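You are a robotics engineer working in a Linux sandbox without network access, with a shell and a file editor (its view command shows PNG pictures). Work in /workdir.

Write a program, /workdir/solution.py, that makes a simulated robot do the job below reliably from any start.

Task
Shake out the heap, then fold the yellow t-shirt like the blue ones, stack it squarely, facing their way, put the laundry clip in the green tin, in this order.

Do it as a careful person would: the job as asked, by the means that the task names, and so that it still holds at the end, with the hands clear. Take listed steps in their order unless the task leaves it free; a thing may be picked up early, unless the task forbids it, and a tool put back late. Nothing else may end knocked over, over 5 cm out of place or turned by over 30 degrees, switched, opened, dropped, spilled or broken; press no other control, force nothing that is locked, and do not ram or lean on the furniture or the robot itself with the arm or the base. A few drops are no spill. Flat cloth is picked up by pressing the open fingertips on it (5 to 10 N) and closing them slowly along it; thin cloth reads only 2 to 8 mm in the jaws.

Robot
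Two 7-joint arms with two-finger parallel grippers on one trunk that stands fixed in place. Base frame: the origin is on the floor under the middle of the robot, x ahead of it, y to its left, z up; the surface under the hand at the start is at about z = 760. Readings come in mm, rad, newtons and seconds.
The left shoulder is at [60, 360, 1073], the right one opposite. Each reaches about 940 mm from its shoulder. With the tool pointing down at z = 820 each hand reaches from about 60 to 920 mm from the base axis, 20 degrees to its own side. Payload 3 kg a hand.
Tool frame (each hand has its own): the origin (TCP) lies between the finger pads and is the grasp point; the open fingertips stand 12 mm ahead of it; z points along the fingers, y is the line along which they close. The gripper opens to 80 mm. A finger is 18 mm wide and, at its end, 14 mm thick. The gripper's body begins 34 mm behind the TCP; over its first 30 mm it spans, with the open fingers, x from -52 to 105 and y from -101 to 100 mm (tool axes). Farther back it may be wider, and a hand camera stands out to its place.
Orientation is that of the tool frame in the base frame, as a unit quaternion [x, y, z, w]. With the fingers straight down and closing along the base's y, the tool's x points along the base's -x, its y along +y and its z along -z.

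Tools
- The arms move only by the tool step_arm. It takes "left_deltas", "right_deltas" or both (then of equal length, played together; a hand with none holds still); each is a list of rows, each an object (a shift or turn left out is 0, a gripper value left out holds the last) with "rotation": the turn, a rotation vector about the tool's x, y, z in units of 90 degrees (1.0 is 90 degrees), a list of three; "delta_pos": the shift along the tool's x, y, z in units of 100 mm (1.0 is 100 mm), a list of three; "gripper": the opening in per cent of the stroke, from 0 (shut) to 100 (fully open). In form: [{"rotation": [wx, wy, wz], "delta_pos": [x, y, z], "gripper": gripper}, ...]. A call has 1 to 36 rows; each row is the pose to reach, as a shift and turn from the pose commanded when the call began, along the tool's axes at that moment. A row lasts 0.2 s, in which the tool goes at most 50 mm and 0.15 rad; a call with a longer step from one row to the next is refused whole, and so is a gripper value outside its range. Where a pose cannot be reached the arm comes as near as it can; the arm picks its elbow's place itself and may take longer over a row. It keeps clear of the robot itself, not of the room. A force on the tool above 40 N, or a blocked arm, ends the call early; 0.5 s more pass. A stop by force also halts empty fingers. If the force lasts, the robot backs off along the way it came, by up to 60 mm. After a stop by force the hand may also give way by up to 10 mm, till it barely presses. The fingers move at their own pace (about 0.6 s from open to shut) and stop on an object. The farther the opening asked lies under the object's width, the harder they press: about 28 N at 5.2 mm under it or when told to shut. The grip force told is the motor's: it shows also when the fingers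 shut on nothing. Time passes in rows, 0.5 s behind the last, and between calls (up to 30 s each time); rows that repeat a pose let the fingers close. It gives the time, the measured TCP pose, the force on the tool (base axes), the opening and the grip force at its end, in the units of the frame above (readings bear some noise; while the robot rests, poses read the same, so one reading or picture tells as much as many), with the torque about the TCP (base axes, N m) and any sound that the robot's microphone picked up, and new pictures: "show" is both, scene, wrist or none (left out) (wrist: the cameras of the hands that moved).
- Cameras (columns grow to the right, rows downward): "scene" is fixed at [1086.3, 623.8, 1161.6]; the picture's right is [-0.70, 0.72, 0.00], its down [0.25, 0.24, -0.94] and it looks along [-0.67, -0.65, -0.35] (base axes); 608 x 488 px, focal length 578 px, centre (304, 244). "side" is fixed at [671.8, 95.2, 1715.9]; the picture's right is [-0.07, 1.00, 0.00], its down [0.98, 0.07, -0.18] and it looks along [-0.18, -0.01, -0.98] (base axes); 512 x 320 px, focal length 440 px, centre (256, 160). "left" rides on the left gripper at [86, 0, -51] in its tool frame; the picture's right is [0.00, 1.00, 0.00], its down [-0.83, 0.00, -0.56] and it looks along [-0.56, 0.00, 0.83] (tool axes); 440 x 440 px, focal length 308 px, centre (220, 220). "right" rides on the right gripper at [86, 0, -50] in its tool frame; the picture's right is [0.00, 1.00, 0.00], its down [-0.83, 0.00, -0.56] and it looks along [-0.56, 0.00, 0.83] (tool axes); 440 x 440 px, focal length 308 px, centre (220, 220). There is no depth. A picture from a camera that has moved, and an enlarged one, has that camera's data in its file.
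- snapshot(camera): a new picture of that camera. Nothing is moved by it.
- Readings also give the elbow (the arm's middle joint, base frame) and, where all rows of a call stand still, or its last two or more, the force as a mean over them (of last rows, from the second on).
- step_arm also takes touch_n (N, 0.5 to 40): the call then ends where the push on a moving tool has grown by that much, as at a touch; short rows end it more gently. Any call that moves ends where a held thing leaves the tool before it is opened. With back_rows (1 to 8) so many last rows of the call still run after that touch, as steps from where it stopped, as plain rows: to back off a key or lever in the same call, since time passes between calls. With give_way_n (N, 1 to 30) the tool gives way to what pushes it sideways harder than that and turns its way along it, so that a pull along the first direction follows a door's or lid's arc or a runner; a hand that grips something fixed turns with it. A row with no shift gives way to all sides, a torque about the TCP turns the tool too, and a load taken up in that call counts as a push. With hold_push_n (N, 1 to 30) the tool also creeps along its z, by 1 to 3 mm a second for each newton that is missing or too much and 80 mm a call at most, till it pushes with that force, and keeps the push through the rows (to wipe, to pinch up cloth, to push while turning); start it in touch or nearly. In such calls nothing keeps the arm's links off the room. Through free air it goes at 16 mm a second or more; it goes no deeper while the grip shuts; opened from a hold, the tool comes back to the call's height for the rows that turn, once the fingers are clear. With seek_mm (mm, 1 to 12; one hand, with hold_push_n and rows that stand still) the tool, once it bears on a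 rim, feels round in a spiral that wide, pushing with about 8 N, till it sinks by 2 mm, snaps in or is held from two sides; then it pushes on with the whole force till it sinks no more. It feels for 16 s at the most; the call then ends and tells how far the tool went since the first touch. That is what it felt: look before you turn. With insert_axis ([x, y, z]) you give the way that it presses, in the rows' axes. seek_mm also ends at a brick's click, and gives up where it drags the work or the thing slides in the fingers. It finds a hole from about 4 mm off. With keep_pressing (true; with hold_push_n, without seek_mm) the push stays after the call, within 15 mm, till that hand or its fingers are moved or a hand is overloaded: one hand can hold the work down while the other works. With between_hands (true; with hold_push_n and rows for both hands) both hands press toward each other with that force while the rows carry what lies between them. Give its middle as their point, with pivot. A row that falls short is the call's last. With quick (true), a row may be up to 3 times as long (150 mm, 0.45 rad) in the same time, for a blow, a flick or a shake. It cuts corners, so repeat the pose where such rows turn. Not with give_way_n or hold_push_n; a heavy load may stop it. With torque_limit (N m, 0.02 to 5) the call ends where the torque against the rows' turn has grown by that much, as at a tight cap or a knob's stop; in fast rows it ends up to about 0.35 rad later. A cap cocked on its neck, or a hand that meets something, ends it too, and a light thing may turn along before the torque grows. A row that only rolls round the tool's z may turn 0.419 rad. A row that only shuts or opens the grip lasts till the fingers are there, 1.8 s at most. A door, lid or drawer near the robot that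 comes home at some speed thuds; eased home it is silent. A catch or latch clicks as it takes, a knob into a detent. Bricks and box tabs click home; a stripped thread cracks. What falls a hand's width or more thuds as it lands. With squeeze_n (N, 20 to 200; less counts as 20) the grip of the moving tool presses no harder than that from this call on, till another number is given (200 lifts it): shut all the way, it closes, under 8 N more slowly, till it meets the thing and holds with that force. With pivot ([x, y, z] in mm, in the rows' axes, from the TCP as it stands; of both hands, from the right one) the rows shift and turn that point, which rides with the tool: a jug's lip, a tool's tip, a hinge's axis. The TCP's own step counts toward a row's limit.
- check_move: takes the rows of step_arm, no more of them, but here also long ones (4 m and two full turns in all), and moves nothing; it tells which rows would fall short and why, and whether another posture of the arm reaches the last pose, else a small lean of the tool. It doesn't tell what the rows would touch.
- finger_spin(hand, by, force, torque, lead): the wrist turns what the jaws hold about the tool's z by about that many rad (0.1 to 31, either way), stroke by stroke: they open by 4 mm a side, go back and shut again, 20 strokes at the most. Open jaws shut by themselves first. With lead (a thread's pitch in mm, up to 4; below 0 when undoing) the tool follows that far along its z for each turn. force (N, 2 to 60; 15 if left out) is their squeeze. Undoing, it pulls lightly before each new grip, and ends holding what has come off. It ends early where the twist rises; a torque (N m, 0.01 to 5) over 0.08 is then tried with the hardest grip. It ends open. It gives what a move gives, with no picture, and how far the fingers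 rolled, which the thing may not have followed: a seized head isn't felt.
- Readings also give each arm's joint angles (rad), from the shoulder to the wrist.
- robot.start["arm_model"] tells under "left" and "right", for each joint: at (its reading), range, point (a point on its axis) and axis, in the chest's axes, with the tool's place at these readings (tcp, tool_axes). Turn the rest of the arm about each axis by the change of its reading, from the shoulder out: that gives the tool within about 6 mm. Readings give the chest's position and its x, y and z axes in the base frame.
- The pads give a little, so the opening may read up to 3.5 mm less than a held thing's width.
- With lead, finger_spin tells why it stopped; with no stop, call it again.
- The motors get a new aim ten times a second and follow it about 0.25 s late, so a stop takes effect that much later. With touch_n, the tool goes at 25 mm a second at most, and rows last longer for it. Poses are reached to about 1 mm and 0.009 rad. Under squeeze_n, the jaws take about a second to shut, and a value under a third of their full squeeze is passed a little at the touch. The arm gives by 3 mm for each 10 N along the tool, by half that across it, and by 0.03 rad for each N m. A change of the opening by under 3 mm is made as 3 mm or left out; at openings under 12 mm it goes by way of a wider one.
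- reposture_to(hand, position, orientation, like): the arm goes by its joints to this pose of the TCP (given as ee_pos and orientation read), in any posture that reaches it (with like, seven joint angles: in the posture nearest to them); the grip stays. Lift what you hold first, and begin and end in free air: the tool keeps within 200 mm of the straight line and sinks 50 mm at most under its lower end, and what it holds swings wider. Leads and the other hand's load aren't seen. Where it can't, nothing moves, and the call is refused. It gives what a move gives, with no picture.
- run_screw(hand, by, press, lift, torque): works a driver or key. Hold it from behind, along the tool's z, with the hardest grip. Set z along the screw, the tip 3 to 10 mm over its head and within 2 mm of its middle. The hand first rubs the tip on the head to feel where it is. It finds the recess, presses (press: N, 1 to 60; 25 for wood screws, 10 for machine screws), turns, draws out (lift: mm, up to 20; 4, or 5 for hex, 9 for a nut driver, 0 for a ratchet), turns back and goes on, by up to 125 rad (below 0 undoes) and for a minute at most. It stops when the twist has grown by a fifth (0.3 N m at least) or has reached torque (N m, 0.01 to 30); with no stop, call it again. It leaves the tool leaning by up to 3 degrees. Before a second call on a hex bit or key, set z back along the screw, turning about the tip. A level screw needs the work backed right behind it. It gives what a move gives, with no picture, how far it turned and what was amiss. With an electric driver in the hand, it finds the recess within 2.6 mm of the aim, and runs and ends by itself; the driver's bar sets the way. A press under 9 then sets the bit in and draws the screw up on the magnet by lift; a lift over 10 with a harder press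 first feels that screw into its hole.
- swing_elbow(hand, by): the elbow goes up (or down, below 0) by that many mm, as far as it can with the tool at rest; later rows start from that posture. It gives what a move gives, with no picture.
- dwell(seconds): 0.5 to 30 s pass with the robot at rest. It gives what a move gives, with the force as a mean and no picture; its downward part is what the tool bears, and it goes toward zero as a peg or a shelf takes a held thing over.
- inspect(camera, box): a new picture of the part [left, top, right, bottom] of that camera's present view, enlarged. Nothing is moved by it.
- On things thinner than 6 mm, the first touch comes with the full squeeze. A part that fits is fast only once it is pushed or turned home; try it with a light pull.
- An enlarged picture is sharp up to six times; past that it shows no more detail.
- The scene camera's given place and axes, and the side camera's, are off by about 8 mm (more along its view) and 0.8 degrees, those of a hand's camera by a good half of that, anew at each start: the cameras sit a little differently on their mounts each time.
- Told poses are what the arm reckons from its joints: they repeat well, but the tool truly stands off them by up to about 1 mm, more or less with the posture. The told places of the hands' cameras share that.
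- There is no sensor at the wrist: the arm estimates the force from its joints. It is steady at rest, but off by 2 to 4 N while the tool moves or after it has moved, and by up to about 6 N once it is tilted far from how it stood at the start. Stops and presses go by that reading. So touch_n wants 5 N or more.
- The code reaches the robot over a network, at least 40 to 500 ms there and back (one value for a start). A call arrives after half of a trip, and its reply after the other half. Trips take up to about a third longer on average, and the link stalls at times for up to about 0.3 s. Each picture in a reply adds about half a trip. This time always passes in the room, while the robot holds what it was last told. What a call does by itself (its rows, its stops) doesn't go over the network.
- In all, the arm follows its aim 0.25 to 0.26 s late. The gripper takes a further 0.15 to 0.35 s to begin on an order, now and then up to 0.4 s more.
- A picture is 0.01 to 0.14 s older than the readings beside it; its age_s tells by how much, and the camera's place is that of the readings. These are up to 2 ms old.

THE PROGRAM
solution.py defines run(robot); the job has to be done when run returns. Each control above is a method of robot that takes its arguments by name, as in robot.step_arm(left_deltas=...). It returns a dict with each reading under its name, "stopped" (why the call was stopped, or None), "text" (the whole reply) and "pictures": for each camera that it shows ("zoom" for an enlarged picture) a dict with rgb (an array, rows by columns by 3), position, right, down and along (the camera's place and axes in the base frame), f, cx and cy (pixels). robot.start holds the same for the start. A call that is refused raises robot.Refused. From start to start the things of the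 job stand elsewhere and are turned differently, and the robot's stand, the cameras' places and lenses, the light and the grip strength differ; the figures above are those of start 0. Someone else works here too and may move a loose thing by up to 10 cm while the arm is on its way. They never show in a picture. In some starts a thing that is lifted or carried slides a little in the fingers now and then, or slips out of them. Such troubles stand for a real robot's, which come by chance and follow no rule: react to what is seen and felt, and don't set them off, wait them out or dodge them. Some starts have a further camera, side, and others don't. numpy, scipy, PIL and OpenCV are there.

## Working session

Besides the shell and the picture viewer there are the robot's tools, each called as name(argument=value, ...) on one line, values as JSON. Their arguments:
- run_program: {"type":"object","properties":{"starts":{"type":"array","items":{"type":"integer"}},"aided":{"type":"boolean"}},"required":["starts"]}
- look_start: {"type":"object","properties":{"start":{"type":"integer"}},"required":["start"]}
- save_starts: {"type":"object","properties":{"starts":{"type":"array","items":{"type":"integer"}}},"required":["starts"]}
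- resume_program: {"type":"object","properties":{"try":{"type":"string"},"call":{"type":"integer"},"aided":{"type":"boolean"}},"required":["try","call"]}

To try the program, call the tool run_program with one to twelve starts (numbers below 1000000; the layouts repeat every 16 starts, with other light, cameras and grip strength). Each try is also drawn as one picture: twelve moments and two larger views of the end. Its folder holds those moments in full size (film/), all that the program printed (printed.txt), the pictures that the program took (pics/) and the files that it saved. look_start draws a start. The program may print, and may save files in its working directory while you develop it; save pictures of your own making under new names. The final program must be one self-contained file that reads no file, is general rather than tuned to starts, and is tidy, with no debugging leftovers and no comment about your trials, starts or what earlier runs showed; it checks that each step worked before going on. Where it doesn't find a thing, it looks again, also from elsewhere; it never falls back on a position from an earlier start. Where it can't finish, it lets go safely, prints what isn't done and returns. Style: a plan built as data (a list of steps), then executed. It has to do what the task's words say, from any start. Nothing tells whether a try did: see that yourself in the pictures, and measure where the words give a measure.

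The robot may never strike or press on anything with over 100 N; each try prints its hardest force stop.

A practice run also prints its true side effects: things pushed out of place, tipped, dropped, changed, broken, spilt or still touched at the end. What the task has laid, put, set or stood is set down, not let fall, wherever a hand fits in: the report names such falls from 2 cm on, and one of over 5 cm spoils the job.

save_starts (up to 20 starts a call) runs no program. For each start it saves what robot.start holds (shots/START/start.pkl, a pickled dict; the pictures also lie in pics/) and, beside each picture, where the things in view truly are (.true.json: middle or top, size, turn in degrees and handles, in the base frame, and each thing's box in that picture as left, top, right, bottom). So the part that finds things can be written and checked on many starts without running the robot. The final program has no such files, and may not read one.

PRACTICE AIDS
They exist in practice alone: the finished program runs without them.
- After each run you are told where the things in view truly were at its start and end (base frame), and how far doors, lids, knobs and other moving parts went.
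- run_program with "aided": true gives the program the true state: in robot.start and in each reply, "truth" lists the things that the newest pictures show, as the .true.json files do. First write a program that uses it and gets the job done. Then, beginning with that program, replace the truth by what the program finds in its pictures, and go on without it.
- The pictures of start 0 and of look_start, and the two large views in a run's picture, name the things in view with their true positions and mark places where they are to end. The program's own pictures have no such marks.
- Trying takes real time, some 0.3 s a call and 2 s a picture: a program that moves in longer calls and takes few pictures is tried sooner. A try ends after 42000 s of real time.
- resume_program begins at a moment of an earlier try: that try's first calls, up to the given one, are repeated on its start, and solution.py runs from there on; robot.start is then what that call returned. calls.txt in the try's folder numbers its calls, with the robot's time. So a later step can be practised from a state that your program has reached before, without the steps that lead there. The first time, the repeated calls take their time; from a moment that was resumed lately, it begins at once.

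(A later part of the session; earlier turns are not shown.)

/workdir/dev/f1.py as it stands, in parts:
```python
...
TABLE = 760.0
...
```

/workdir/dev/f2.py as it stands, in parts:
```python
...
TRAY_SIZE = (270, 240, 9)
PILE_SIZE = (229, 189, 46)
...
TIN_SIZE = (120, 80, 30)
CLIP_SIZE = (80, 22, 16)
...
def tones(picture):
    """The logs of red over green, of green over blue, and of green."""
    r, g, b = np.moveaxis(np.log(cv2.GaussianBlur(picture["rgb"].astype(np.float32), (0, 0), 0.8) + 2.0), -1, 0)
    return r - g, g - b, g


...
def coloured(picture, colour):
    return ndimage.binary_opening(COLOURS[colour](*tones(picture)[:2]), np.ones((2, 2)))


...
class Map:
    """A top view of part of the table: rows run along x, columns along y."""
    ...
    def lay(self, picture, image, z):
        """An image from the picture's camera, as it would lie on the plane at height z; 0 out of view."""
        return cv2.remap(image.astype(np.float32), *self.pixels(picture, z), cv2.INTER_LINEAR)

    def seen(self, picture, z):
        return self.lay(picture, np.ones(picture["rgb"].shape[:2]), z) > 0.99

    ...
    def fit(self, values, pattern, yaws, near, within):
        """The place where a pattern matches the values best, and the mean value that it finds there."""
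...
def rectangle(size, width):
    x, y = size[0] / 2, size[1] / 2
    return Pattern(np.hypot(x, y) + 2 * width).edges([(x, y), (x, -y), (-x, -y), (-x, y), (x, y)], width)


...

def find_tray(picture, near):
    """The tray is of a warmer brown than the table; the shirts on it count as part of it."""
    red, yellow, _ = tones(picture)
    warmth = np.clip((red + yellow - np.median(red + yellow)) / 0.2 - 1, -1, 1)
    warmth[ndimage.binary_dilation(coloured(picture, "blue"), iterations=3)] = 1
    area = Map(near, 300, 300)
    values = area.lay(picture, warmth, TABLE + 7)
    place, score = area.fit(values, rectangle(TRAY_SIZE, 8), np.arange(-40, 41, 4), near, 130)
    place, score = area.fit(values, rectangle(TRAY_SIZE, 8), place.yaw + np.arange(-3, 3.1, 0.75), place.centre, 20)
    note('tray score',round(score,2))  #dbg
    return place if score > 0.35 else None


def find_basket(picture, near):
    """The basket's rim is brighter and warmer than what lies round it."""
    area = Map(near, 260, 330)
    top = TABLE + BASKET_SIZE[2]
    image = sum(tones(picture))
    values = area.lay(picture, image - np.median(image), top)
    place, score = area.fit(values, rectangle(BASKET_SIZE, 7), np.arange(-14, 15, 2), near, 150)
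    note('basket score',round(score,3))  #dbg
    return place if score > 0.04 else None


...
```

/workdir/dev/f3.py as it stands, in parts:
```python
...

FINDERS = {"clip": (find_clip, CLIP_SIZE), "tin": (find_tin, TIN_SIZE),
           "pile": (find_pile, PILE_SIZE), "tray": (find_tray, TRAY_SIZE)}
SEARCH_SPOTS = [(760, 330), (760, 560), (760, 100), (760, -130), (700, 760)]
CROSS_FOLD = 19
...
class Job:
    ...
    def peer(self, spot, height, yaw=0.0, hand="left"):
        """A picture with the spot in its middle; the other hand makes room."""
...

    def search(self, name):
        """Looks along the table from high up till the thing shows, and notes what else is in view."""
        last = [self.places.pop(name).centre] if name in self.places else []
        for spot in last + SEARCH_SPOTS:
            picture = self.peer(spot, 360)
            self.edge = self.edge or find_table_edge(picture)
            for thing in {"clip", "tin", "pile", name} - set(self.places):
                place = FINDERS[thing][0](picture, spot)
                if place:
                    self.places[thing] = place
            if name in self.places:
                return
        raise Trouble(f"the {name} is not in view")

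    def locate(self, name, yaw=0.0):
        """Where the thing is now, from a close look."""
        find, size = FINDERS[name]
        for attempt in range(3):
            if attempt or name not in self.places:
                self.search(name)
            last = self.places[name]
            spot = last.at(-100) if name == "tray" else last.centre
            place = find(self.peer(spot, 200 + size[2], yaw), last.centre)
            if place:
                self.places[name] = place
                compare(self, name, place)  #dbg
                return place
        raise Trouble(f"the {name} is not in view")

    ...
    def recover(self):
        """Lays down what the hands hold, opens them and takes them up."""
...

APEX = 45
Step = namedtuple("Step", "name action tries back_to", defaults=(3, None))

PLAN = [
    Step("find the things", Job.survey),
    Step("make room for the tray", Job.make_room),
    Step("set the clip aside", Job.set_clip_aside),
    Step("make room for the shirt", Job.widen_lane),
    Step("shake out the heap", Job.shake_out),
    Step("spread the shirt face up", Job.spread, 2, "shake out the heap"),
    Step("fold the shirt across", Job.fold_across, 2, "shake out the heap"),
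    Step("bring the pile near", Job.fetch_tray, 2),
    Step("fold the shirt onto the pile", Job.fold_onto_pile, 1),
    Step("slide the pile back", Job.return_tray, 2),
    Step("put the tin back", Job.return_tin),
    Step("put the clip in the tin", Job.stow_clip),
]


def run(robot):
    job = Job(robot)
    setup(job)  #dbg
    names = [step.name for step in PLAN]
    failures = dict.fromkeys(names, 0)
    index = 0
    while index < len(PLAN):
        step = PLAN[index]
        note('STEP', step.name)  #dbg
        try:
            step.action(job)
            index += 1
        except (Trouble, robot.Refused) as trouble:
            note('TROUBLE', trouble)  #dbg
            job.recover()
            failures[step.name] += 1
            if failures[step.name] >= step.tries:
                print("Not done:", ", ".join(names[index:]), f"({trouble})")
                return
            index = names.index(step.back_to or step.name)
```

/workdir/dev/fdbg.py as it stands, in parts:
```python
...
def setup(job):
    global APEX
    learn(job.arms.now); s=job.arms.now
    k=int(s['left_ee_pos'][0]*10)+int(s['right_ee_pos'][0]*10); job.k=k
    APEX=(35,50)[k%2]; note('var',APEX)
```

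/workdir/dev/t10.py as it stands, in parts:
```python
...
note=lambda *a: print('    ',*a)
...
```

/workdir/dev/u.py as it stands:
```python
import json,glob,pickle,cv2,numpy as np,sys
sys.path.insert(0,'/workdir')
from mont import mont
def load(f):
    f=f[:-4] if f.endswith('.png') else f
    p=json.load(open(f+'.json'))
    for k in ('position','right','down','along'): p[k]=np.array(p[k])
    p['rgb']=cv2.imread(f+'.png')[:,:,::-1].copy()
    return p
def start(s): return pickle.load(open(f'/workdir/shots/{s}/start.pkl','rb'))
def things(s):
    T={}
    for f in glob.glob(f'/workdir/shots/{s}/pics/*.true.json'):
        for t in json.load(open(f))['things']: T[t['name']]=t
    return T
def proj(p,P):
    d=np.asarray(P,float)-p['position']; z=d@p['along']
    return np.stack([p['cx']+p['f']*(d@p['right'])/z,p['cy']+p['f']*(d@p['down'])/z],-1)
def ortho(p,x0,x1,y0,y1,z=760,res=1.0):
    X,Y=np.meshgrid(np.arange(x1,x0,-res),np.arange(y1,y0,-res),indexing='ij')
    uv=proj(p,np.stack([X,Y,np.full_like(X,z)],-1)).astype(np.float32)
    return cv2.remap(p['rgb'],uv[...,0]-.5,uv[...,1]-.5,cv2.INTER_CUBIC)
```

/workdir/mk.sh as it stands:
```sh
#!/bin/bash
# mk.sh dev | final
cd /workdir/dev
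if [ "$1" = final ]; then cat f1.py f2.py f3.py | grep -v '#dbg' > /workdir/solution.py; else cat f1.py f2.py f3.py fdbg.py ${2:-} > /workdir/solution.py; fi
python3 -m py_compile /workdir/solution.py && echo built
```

```bash
cd /workdir && cat dev/fdbg.py && cat dev/fake2.py && cat dev/v.py
```

```text
import time, sys
T0=time.time(); TAG=['']; TRUE={}
def note(*a):
    with open('log.txt','a') as f, np.printoptions(precision=1,suppress=True): print(*a,file=f)
def mark(t): TAG[0]=t
def learn(now):
    for t in now.get('truth') or []:
        TRUE['low' if t['name']=='folded blue t-shirt' and t['centre'][2]<790 else t['name']]=t
def log(b,tag):
    learn(b.now); I=lambda v:[int(round(x)) for x in v]; n=b.now
    note('%-9s t=%.1f real=%.0f'%(tag,n['time'],time.time()-T0),'L',I(b.position('left')),b.opening('left'),I(n['left_ft_force']),'R',I(b.position('right')),b.opening('right'),I(n['right_ft_force']), (n['stopped'] or '')[:110])
    t=[t for t in n.get('truth') or [] if t['name']=='yellow t-shirt']
    note('      own %s neck %s open %s top %s'%([I(c) for c in t[0]['own_corners']],I(t[0]['neck']),t[0]['lies_open'],t[0]['top_z']) if t and 'own_corners' in t[0] else '      -')
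    for l in n['text'].split('\n'):
        if 'reach' in l or 'short' in l or 'sound' in l or 'left the' in l: note('      !',l[:200])
_play=Arms.play
def play_logged(self,*a,**k):
    tag=TAG[0]; TAG[0]=''
    if tag.endswith('!'): k['show']='both'; tag=tag[:-1]
    if not tag:
        f=sys._getframe(1)
        while f.f_code.co_name in('go','fly'): f=f.f_back
        tag='.'+f.f_code.co_name
    r=_play(self,*a,**k); log(self,tag+('' if r else ' FAIL')); return r
Arms.play=play_logged
def compare(job,name,place):
    t=TRUE.get({'clip':'laundry clip','tin':'green tin','tray':'flat wooden tray','basket':'shallow wicker basket'}[name])
    note('   seen',name,place.centre[:2],'%.1f'%place.yaw,*(('err',(place.centre-t['centre'])[:2],'%.1f'%nearest(place.yaw-t['yaw'],0,90)) if t else ()))
def report(job):
    job.arms.robot.snapshot(camera='scene')
    for n in ('yellow t-shirt','folded blue t-shirt','low','flat wooden tray'): note('   TRUE',TRUE.get(n))
def setup(job):
    global APEX
    learn(job.arms.now); s=job.arms.now
    k=int(s['left_ee_pos'][0]*10)+int(s['right_ee_pos'][0]*10); job.k=k
    APEX=(35,50)[k%2]; note('var',APEX)
# kinematic dry run with drawn pictures and a collision check
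import sys,os,numpy as np
from scipy.spatial.transform import Rotation as Rot
from u import *
TR={0:(876,180,14),1:(830,381,2),2:(876,380,-6),3:(886,386,-5),4:(829,436,0),5:(848,374,-2),6:(846,164,-9),8:(843,275,-3),9:(835,218,-3),10:(885,376,0),11:(842,315,5),15:(887,168,8)}
BK={0:-467,1:-263,2:-286,3:-270,4:-227,5:-293,6:-488,8:-345,9:-465,10:-242,11:-382,15:-474}
PTS={'finger':np.array([[x,y,12.] for x in(-9,9) for y in(-1,1)]),'body':np.array([[x,y,-34.] for x in(-25,0,25) for y in np.linspace(-101,101,15)]),'cam':np.array([[x,y,z] for x,z in((69,-62),(86,-50),(104,-38.)) for y in(-22,22)])}
class Fake:
    class Refused(Exception): pass
    def __init__(s,n):
        s.start=start(n); s.st=dict(s.start); s.calls=0; s.n=n; T=things(n); P=G['Place']; s.y0=y0=round(T['yellow t-shirt']['centre'][1]/50)*50
        s.o={'tin':P(np.array(T['green tin']['centre'][:2]+[0.]),T['green tin']['yaw']),'clip':P(np.array(T['laundry clip']['centre'][:2]+[0.]),T['laundry clip']['yaw']),'tray':P(np.array(TR[n][:2]+(0.,)),TR[n][2]),'basket':P(np.array([686,BK[n],0.]),0),'cup':P(np.array([940,y0-133,0.]),0),'bowl':P(np.array([910,y0-283,0.]),0)}
        s.held=None; s.said=set()
    def hit(s,h,p,R,op):
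        for part,Q in PTS.items():
            Q=Q.copy()
            if part=='finger': Q[:,1]*=op/2+14
            Q=p+Q@R.T; o=s.o
            for name,m,top in (('table',Q[:,0]>553,756),('basket',o['basket'].covers(Q,(220,270))&~o['basket'].covers(Q,(196,246)),820),('pile',o['tray'].covers(Q+[5,0,0],(229,189)),806),('tray',o['tray'].covers(Q,(250,240)),768),('tin',o['tin'].covers(Q,(120,80))&(part!='finger'),790),('cup',np.linalg.norm(o['cup'].local(Q),axis=1)<41,812),('bowl',np.linalg.norm(o['bowl'].local(Q),axis=1)<80,802)):
                if (m&(Q[:,2]<top+2)).any() and (STEP[0],h,part,name) not in s.said: s.said.add((STEP[0],h,part,name)); print('  HIT',STEP[0],h,part,name,p.round(),'by %.0f'%(top-Q[m,2].min()))
    def step_arm(s,left_deltas=None,right_deltas=None,quick=False,show='none',hold_push_n=0,**k):
        s.calls+=1; st=dict(s.st); n=0; P=G['Place']
        if left_deltas and right_deltas: assert len(left_deltas)==len(right_deltas)
        for h,D in (('left',left_deltas),('right',right_deltas)):
            if not D: continue
            assert 1<=len(D)<=36; n=len(D)
            p0=np.array(st[h+'_ee_pos']);R0=Rot.from_quat(st[h+'_orientation']); lp,lr=np.zeros(3),Rot.identity()
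            for r in D:
                p=np.array(r['delta_pos'])*100;R=Rot.from_rotvec(np.array(r['rotation'])*np.pi/2)
                assert np.linalg.norm(p-lp)<=(150 if quick else 50),(p,lp); assert (lr.inv()*R).magnitude()<=(.45 if quick else .15)
                lp,lr=p,R; q=p0+R0.apply(p); M=(R0*R).as_matrix()
                if G['stretch'](h,q,M)>716: print('far',s.calls,h,q.round())
                if 'gripper' in r: st[h+'_opening']=max(17 if 'clip' in STEP[0] else 5,r['gripper']*.8)
                yaw=G['bearing'](M[:,1])-90
                if h=='left':
                    on='clip' if 'clip' in STEP[0] and st['left_opening']<20 else 'tray' if hold_push_n>20 else None
                    if on and not s.held: s.held=(P(q*[1,1,0],yaw).local(s.o[on].centre),s.o[on].yaw-yaw)
                    if on: s.o[on]=P(P(q*[1,1,0],yaw).at(*s.held[0]),yaw+s.held[1])
                    else: s.held=None
                    t=s.o['tin']
                    if ('tin back' in STEP[0] or 'for the tray' in STEP[0]) and q[2]<790:
                        l=t.local(q); s.o['tin']=P(t.at(*(l-np.clip(l,[-47,-8],[47,8]))),t.yaw)
                if not s.held: s.hit(h,q-M[:,2]*(-9 if 0 else 0)+(M[:,2]*(q[2]-775) if 0<hold_push_n<20 else 0),M,st[h+'_opening'])
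            st[h+'_ee_pos']=list(p0+R0.apply(lp)); st[h+'_orientation']=list((R0*lr).as_quat())
        st['time']+=n*.2+.7; st['pictures']={}; s.st=st
        if show!='none':
            s.render()
            if 'near' in STEP[0]: cv2.imwrite(f'p{s.calls}.png',st['pictures']['left']['rgb'][...,::-1]); G['note']('   fake tray',s.calls,s.o['tray'])
        return st
    def render(s):
        st=s.st; P=G['Place']; y0=s.y0; J=JOB[0]
        half=[(191,0),(203,50),(160,145),(100,200),(20,160),(-209,158)]; face=True
        if 'spread' in STEP[0]: pl=P(np.array([830,y0-30,0.]),3); half[:3]=[(30,0)]; half[1]=(30,190); face=False
        elif 'across' in STEP[0] and st['time']-STEP[1]<6: pl=P(np.array([690 if s.n%2 else 640,y0-30,0.]),180*(s.n%2)+2)
        elif 'across' in STEP[0] or 'pile' in STEP[0]: pl=P(np.array([655,J.fold_line+21,0.]),91); half[-1]=(-21,158)
        else: pl=P(np.array([705,y0,0.]),20); half=[(80,0),(60,70),(0,105),(-70,50)]; face=False
        rect=lambda o,a,b,z:[o.at(x*a/2,y*b/2,z) for x,y in((1,1),(1,-1),(-1,-1),(-1,1))]
        polys=[(rect(P(np.array([y,0,0.]),0),60,3000,760),(170,110,62)) for y in(523,463,403)]
        polys+=[(rect(s.o['basket'],220,270,820),(150,112,66)),(rect(s.o['tray'],270,240,767),(110,72,38)),(rect(s.o['tray'],220,180,806),(70,95,112)),(rect(s.o['tin'],120,80,790),(45,62,45)),(rect(s.o['clip'],80,22,776),(130,48,38))]
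        polys+=[([pl.at(a,v,763) for a,v in half+[(a,-v) for a,v in half[::-1]]],(150,105,33))]
        if face: polys+=[([pl.at(a+r*np.cos(t),v+r*np.sin(t),763) for t in np.arange(0,6.28,.4)],(80,50,30)) for a,v,r in G['PAW']]
        for h in ('left','right'):
            R=Rot.from_quat(st[h+'_orientation']).as_matrix(); p=np.array(st[h+'_ee_pos'])
            pic={'position':p+R@[90,-6,-49],'right':R[:,1],'down':R@[-.826,0,-.564],'along':R@[-.564,0,.826],'f':308.5,'cx':220.,'cy':220.}
            im=np.full((440,440,3),(110,88,63),np.uint8)
            for Q,c in polys:
                if ((np.array(Q)-pic['position'])@pic['along']>1).all(): cv2.fillPoly(im,[((proj(pic,Q)-.5)*8).clip(-90000,90000).astype(np.int32)],c,shift=3)
            pic['rgb']=im; pic['position']=p+R@[86,0,-51]; st['pictures'][h]=pic
    def snapshot(s,camera): return s.st
if __name__=='__main__':
    os.makedirs('/tmp/fk',exist_ok=True); os.chdir('/tmp/fk')
    if os.path.exists('log.txt'): os.remove('log.txt')
    G={}; exec(open('/workdir/solution.py').read(),G); STEP=['',0]; JOB=[None]
    def wrap(step):
        def act(job): STEP[:]=step.name,f.st['time']; JOB[0]=job; step.action(job)
        return step._replace(action=act)
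    G['PLAN'][:]=[wrap(x) for x in G['PLAN']]
    for n in map(int,sys.argv[1:]):
        f=Fake(n); G['run'](f); print(n,'calls',f.calls,'time %.0f'%f.st['time'])
# v.py run starts tag[:index] kind cols : montage of the pictures taken at the logged tag
from u import *
from t3 import parse
def groups(run):
    G={}
    for f in sorted(glob.glob(run+'/pics/*.json')):
        if 'true' not in f: G.setdefault(int(f.split('/')[-1][:3]),{})[f[:-5].split('_')[-1]]=f[:-5]
    return G
def tcp(f):
    p=json.load(open(f+'.json')); d,a=np.array(p['down']),np.array(p['along'])
    return np.array(p['position'])-86*(-.826*d-.564*a)+51*(-.564*d+.826*a)
def shots(run):
    P=parse(run); out=[]; k=0
    for n,g in sorted(groups(run).items()):
        cs=[c for c in g if c in('left','right')]
        if n==0 or not cs: continue
        E=[max(np.linalg.norm(tcp(g[c])-d[c[0].upper()]) for c in cs) for d in P]
        c=[j for j in range(k,len(P)) if E[j]<4.5]
        if not c: continue
        j=c[0]
        if j+1<len(P) and E[j+1]<4.5 and P[j+1]['tag'].startswith(('shaken','pinched')): j+=1
        out.append((P[j],g)); k=j+1
    return out
def top(g,d,box,z=764,res=1.3,marks=True):
    x0,x1,y0,y1=box; ims=[]; cs=[c for c in ('left','right') if c in g]
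    for c in cs: ims.append(ortho(load(g[c]),x0,x1,y0,y1,z,res))
    im=ims[0].copy()
    if len(ims)>1:
        w=int((y1-(d['L'][1]+d['R'][1])/2)/res); im[:,w:]=ims[1][:,w:]*(np.median(ims[0])/max(np.median(ims[1]),1))**0
    im=np.clip(im*1.35,0,255).astype(np.uint8)
    for x in range(int(np.ceil(x0/100)*100),int(x1),100): r=int((x1-x)/res); cv2.line(im,(0,r),(8,r),(255,255,255)); cv2.putText(im,str(x),(8,r+4),0,.35,(0,255,255))
    for y in range(int(np.ceil(y0/100)*100),int(y1),100): c=int((y1-y)/res); cv2.line(im,(c,0),(c,8),(255,255,255)); cv2.putText(im,str(y),(c-8,18),0,.35,(0,255,255))
    if marks and 'own' in d:
        for n,q in zip(('H1','H2','S1','S2','N'),d['own']+[d['neck']]):
            u,v=int((y1-q[1])/res),int((x1-q[0])/res); cv2.circle(im,(u,v),2,(0,255,255),-1); cv2.putText(im,n,(u+3,v),0,.4,(255,255,255))
    return im
if __name__=='__main__':
    run,tags,kind,cols=sys.argv[1],sys.argv[2].split(','),sys.argv[3],int(sys.argv[4]); ims=[]
    res=float(sys.argv[5]) if len(sys.argv)>5 else 1.4
    for r in sorted(glob.glob(f'/workdir/runs/{run}_start*'),key=lambda r:int(r.split('start')[1])):
        if len(sys.argv)>6 and r.split('start')[1] not in sys.argv[6].split(','): continue
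        S=shots(r)
        for t in tags:
            t,_,i=t.partition(':'); L=[s for s in S if s[0]['tag'].replace(' FAIL','')==t]
            if i: L=L[int(i):][:1]
            for d,g in L:
                y=(d['L'][1]+d['R'][1])/2
                if kind=='top': im=top(g,d,(520,930,y-280,y+280),res=res)
                elif kind in g: im=np.clip(load(g[kind])['rgb']*1.2,0,255).astype(np.uint8); im=cv2.resize(im,None,fx=1/res,fy=1/res,interpolation=cv2.INTER_AREA)
                else: continue
                cv2.putText(im,f"{r.split('start')[1]} {t} {d['t']:.0f}",(40,im.shape[0]-6),0,.55,(255,60,60),2); ims.append(im)
    mont(ims,cols,'/workdir/pics/a.png'); print(len(ims))
```

```bash
cd /workdir && python3 - <<'E'
s=open('dev/f2.py').read()
old=s[s.index('def find_tray'):s.index('def find_basket')]
new='''def find_tray(picture, near, table_edge):
    """The tray is of a warmer brown than the table; the shirts on it count as part of it."""
    red, yellow, _ = tones(picture)
    area = Map(near, 300, 300)
    top = TABLE + 7
    on_table = area.seen(picture, top) & (area.xy[..., 0] > table_edge + 2)
    blue = area.lay(picture, ndimage.binary_dilation(coloured(picture, "blue"), iterations=3), top) > 0.5
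    warmth = area.lay(picture, red + yellow, top)
    warmth = np.clip((warmth - np.percentile(warmth[on_table & ~blue], 35)) / 0.2 - 1, -1, 1)
    values = np.where(blue, 1, warmth) * on_table
    place, score = area.fit(values, rectangle(TRAY_SIZE, 8), np.arange(-40, 41, 4), near, 130)
    place, score = area.fit(values, rectangle(TRAY_SIZE, 8), place.yaw + np.arange(-3, 3.1, 0.75), place.centre, 20)
    note('tray score',round(score,2))  #dbg
    return place if score > 0.35 else None


'''
s=s.replace(old,new); open('dev/f2.py','w').write(s)
s=open('dev/f3.py').read()
s=s.replace('''FINDERS = {"clip": (find_clip, CLIP_SIZE), "tin": (find_tin, TIN_SIZE),
           "pile": (find_pile, PILE_SIZE), "tray": (find_tray, TRAY_SIZE)}
''','''SIZES = {"clip": CLIP_SIZE, "tin": TIN_SIZE, "pile": PILE_SIZE, "tray": TRAY_SIZE}
''')
s=s.replace('''    def search(self, name):''','''    def find(self, name, picture, near):
        if name == "tray":
            return find_tray(picture, near, self.edge)
        return {"clip": find_clip, "tin": find_tin, "pile": find_pile}[name](picture, near)

    def search(self, name):''')
s=s.replace("place = FINDERS[thing][0](picture, spot)","place = self.find(thing, picture, spot)")
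s=s.replace('''        find, size = FINDERS[name]
''','')
s=s.replace("place = find(self.peer(spot, 200 + size[2], yaw), last.centre)","place = self.find(name, self.peer(spot, 200 + SIZES[name][2], yaw), last.centre)")
open('dev/f3.py','w').write(s)
E
./mk.sh dev && cd dev && timeout 550 python3 fake2.py 4 1 0 9 8 15; grep -E "tray score|TROUBLE" /tmp/fk/log.txt | sort | uniq -c | sort -rn | head -20; cat t10.py
```

```text
built
  HIT bring the pile near left finger pile [622. 323. 821.] by -2
  HIT slide the pile back left finger pile [557. 313. 818.] by 2
4 calls 92 time 175
  HIT fold the shirt onto the pile right finger pile [624. 210. 834.] by -1
1 calls 71 time 139
  HIT bring the pile near left finger pile [624. 251. 821.] by -2
  HIT fold the shirt onto the pile right finger pile [626. 176. 834.] by -1
  HIT slide the pile back left finger pile [555. 242. 818.] by 2
0 calls 101 time 195
  HIT bring the pile near left finger pile [622. 253. 821.] by -2
  HIT fold the shirt onto the pile right finger pile [628. 178. 834.] by -1
  HIT slide the pile back left finger pile [557. 244. 818.] by 2
9 calls 96 time 183
  HIT bring the pile near left finger pile [620. 251. 821.] by -2
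  HIT fold the shirt onto the pile right finger pile [612. 174. 834.] by -1
  HIT slide the pile back left finger pile [543. 240. 818.] by 2
8 calls 85 time 164
  HIT bring the pile near left finger pile [622. 251. 821.] by -2
  HIT fold the shirt onto the pile right finger pile [626. 176. 834.] by -1
  HIT slide the pile back left finger pile [557. 242. 818.] by 2
15 calls 91 time 179
      7 tray score 0.64
      5 tray score 0.57
      5 tray score 0.56
      4 tray score 0.65
      4 tray score 0.63
      4 tray score 0.62
      4 tray score 0.6
      4 tray score 0.55
      3 tray score 0.58
      2 tray score 0.66
      2 tray score 0.61
      2 tray score 0.59
      2 tray score 0.54
      1 tray score 0.52
      1 tray score 0.51
from u import *
import v,time
note=lambda *a: print('    ',*a)
exec(open('f1.py').read()+open('f2.py').read())
np.set_printoptions(precision=0,suppress=True)
def err(pl,t,off=0): return 'NONE' if pl is None else ('%s %.0f'%((pl.centre-t['centre'])[:2],nearest(pl.yaw-t['yaw']+off,0)) if t else str(pl))
if 'a' in sys.argv:
  for s in (0,1,2,3,4,5,6,8,9,10,11):
    T=things(s); y0=T['yellow t-shirt']['centre'][1]; t0=time.time()
    L=load(f'/workdir/runs/006_start{s}/pics/002_left'); R=load(f'/workdir/runs/006_start{s}/pics/002_right'); L1=load(f'/workdir/runs/006_start{s}/pics/001_left')
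    n=[650,y0+330]
    print(s,'clip',err(find_clip(L,n),T['laundry clip']),'tin',err(find_tin(L1,n),T['green tin']),'pile',err(find_pile(L,[800,y0+300]),T.get('folded blue t-shirt'),90),'tray',err(find_tray(L,[850,y0+280]),T.get('flat wooden tray'),90),'basket',err(find_basket(R,[690,y0-370]),T.get('shallow wicker basket'),90),'%.1fs'%(time.time()-t0))
if 'b' in sys.argv:
  for s in (0,1,3,4,8,9,10,11,12,15):
    S=v.shots(f'/workdir/runs/015_start{s}'); K=[x for x in S if x[0]['tag']=='look']; t0=time.time()
    for i in (1,2)[:len(K)-1]:
        d,g=K[i]; c=Cloth([load(g[h]) for h in HANDS],[700,(d['L'][1]+d['R'][1])/2],764,553)
        if i==1: print(s,'hem true',np.mean(d['own'][:2],0)); c.hem(); c.face((0,180))
        else: f=c.face((0,180)); print('   face',f,f and f.at(191),d['neck'])
    print('   print',[[shows_print(load(g[h])) for h in HANDS] for d,g in S if d['tag']=='trail'],'%.1fs'%(time.time()-t0))
```

```bash
cd /workdir && python3 - <<'E'
s=open('dev/f3.py').read()
old=s[s.index('APEX = 45'):]
new='''APEX = 45
Step = namedtuple("Step", "name action tries back_to else_to", defaults=(3, None, None))

PLAN = [
    Step("find the things", Job.survey),
    Step("make room for the tray", Job.make_room, else_to="set the clip aside"),
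    Step("set the clip aside", Job.set_clip_aside, else_to="make room for the shirt"),
    Step("make room for the shirt", Job.widen_lane, else_to="slide the pile back"),
    Step("shake out the heap", Job.shake_out, else_to="slide the pile back"),
    Step("spread the shirt face up", Job.spread, 2, "shake out the heap", "slide the pile back"),
    Step("fold the shirt across", Job.fold_across, 2, "shake out the heap", "slide the pile back"),
    Step("bring the pile near", Job.fetch_tray, 2, else_to="slide the pile back"),
    Step("fold the shirt onto the pile", Job.fold_onto_pile, 1, else_to="slide the pile back"),
    Step("slide the pile back", Job.return_tray, 2, else_to="put the tin back"),
    Step("put the tin back", Job.return_tin, else_to="put the clip in the tin"),
    Step("put the clip in the tin", Job.stow_clip),
]


def run(robot):
    """Carries out the plan. A step that fails is tried again from back_to; one that is given up leads to else_to."""
    job = Job(robot)
    setup(job)  #dbg
    names = [step.name for step in PLAN]
    failures = dict.fromkeys(names, 0)
    index = 0
    while index < len(PLAN):
        step = PLAN[index]
        note('STEP', step.name)  #dbg
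        try:
            step.action(job)
            index += 1
        except (Trouble, robot.Refused) as trouble:
            note('TROUBLE', trouble)  #dbg
            job.recover()
            failures[step.name] += 1
            if failures[step.name] < step.tries:
                index = names.index(step.back_to or step.name)
            else:
                onward = names.index(step.else_to) if step.else_to else len(PLAN)
                print(f"Not done: {', '.join(names[index:onward])} ({trouble})")
                index = onward
'''
s=s.replace(old,new); open('dev/f3.py','w').write(s)
s=open('dev/t10.py').read()
s=s.replace("find_tray(L,[850,y0+280])","find_tray(L,[850,y0+280],553)"); open('dev/t10.py','w').write(s)
E
./mk.sh dev && cd dev && python3 t10.py a 2>&1 | grep -v "basket score" && timeout 400 python3 fake2.py 1
```

```text
built
     tray score 0.56
0 clip [ 8. 11.] -2 tin [ 8. 10.] -0 pile Place(centre=array([862., 189.,   0.]), yaw=14.03624439239502) tray Place(centre=array([882., 189.,   0.]), yaw=13.5) basket Place(centre=array([ 692., -465.,    0.]), yaw=-4.0) 0.5s
     tray score 0.66
1 clip [-2. -2.] -2 tin [-3. -2.] 1 pile [-15.  -1.] -0 tray Place(centre=array([826., 379.,   0.]), yaw=2.5) basket [0. 0.] 0 0.6s
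     tray score 0.47
2 clip NONE tin [2. 2.] -0 pile Place(centre=array([855., 384.,   0.]), yaw=-4.763648986816406) tray Place(centre=array([878., 381.,   0.]), yaw=-6.5) basket Place(centre=array([ 694., -281.,    0.]), yaw=2.0) 0.6s
     tray score 0.57
3 clip [ 2. -6.] 3 tin [ 2. -4.] 1 pile Place(centre=array([867., 384.,   0.]), yaw=-4.398712158203125) tray Place(centre=array([888., 381.,   0.]), yaw=-5.5) basket Place(centre=array([ 686., -263.,    0.]), yaw=-2.0) 0.6s
     tray score 0.63
4 clip NONE tin [0. 3.] -0 pile Place(centre=array([809., 440.,   0.]), yaw=0.0) tray Place(centre=array([826., 437.,   0.]), yaw=0.0) basket [-5.  0.] 0 0.6s
     tray score 0.61
5 clip [ 3. -3.] 1 tin [ 3. -5.] -1 pile Place(centre=array([832., 373.,   0.]), yaw=-1.1934967041015625) tray Place(centre=array([850., 371.,   0.]), yaw=-2.5) basket [ 2. -2.] 1 0.6s
     tray score 0.46
6 clip [ 0. -1.] 4 tin [ 3. -3.] -1 pile [-25.  10.] 4 tray [-2. -7.] -0 basket [-1. -1.] 0 0.6s
     tray score 0.63
8 clip [-5. -5.] 0 tin [-4. -5.] 0 pile [-15.  -5.] 1 tray Place(centre=array([838., 271.,   0.]), yaw=-3.25) basket [-2.  2.] 1 0.6s
     tray score 0.63
9 clip [-8. -1.] -4 tin [-5. -1.] -0 pile Place(centre=array([811., 217.,   0.]), yaw=-1.2188644409179688) tray Place(centre=array([828., 217.,   0.]), yaw=-3.25) basket [-2.  0.] 1 0.6s
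     tray score 0.43
10 clip [2. 7.] -0 tin [2. 7.] -1 pile Place(centre=array([874., 386.,   0.]), yaw=0.0) tray Place(centre=array([888., 385.,   0.]), yaw=0.0) basket Place(centre=array([ 686., -247.,    0.]), yaw=6.0) 0.6s
     tray score 0.63
11 clip [5. 0.] -3 tin [8. 0.] -0 pile Place(centre=array([828., 317.,   0.]), yaw=4.864514350891113) tray Place(centre=array([848., 315.,   0.]), yaw=4.75) basket [-2. -1.] 0 0.6s
  HIT fold the shirt onto the pile right finger pile [624. 210. 834.] by -1
1 calls 71 time 139
```

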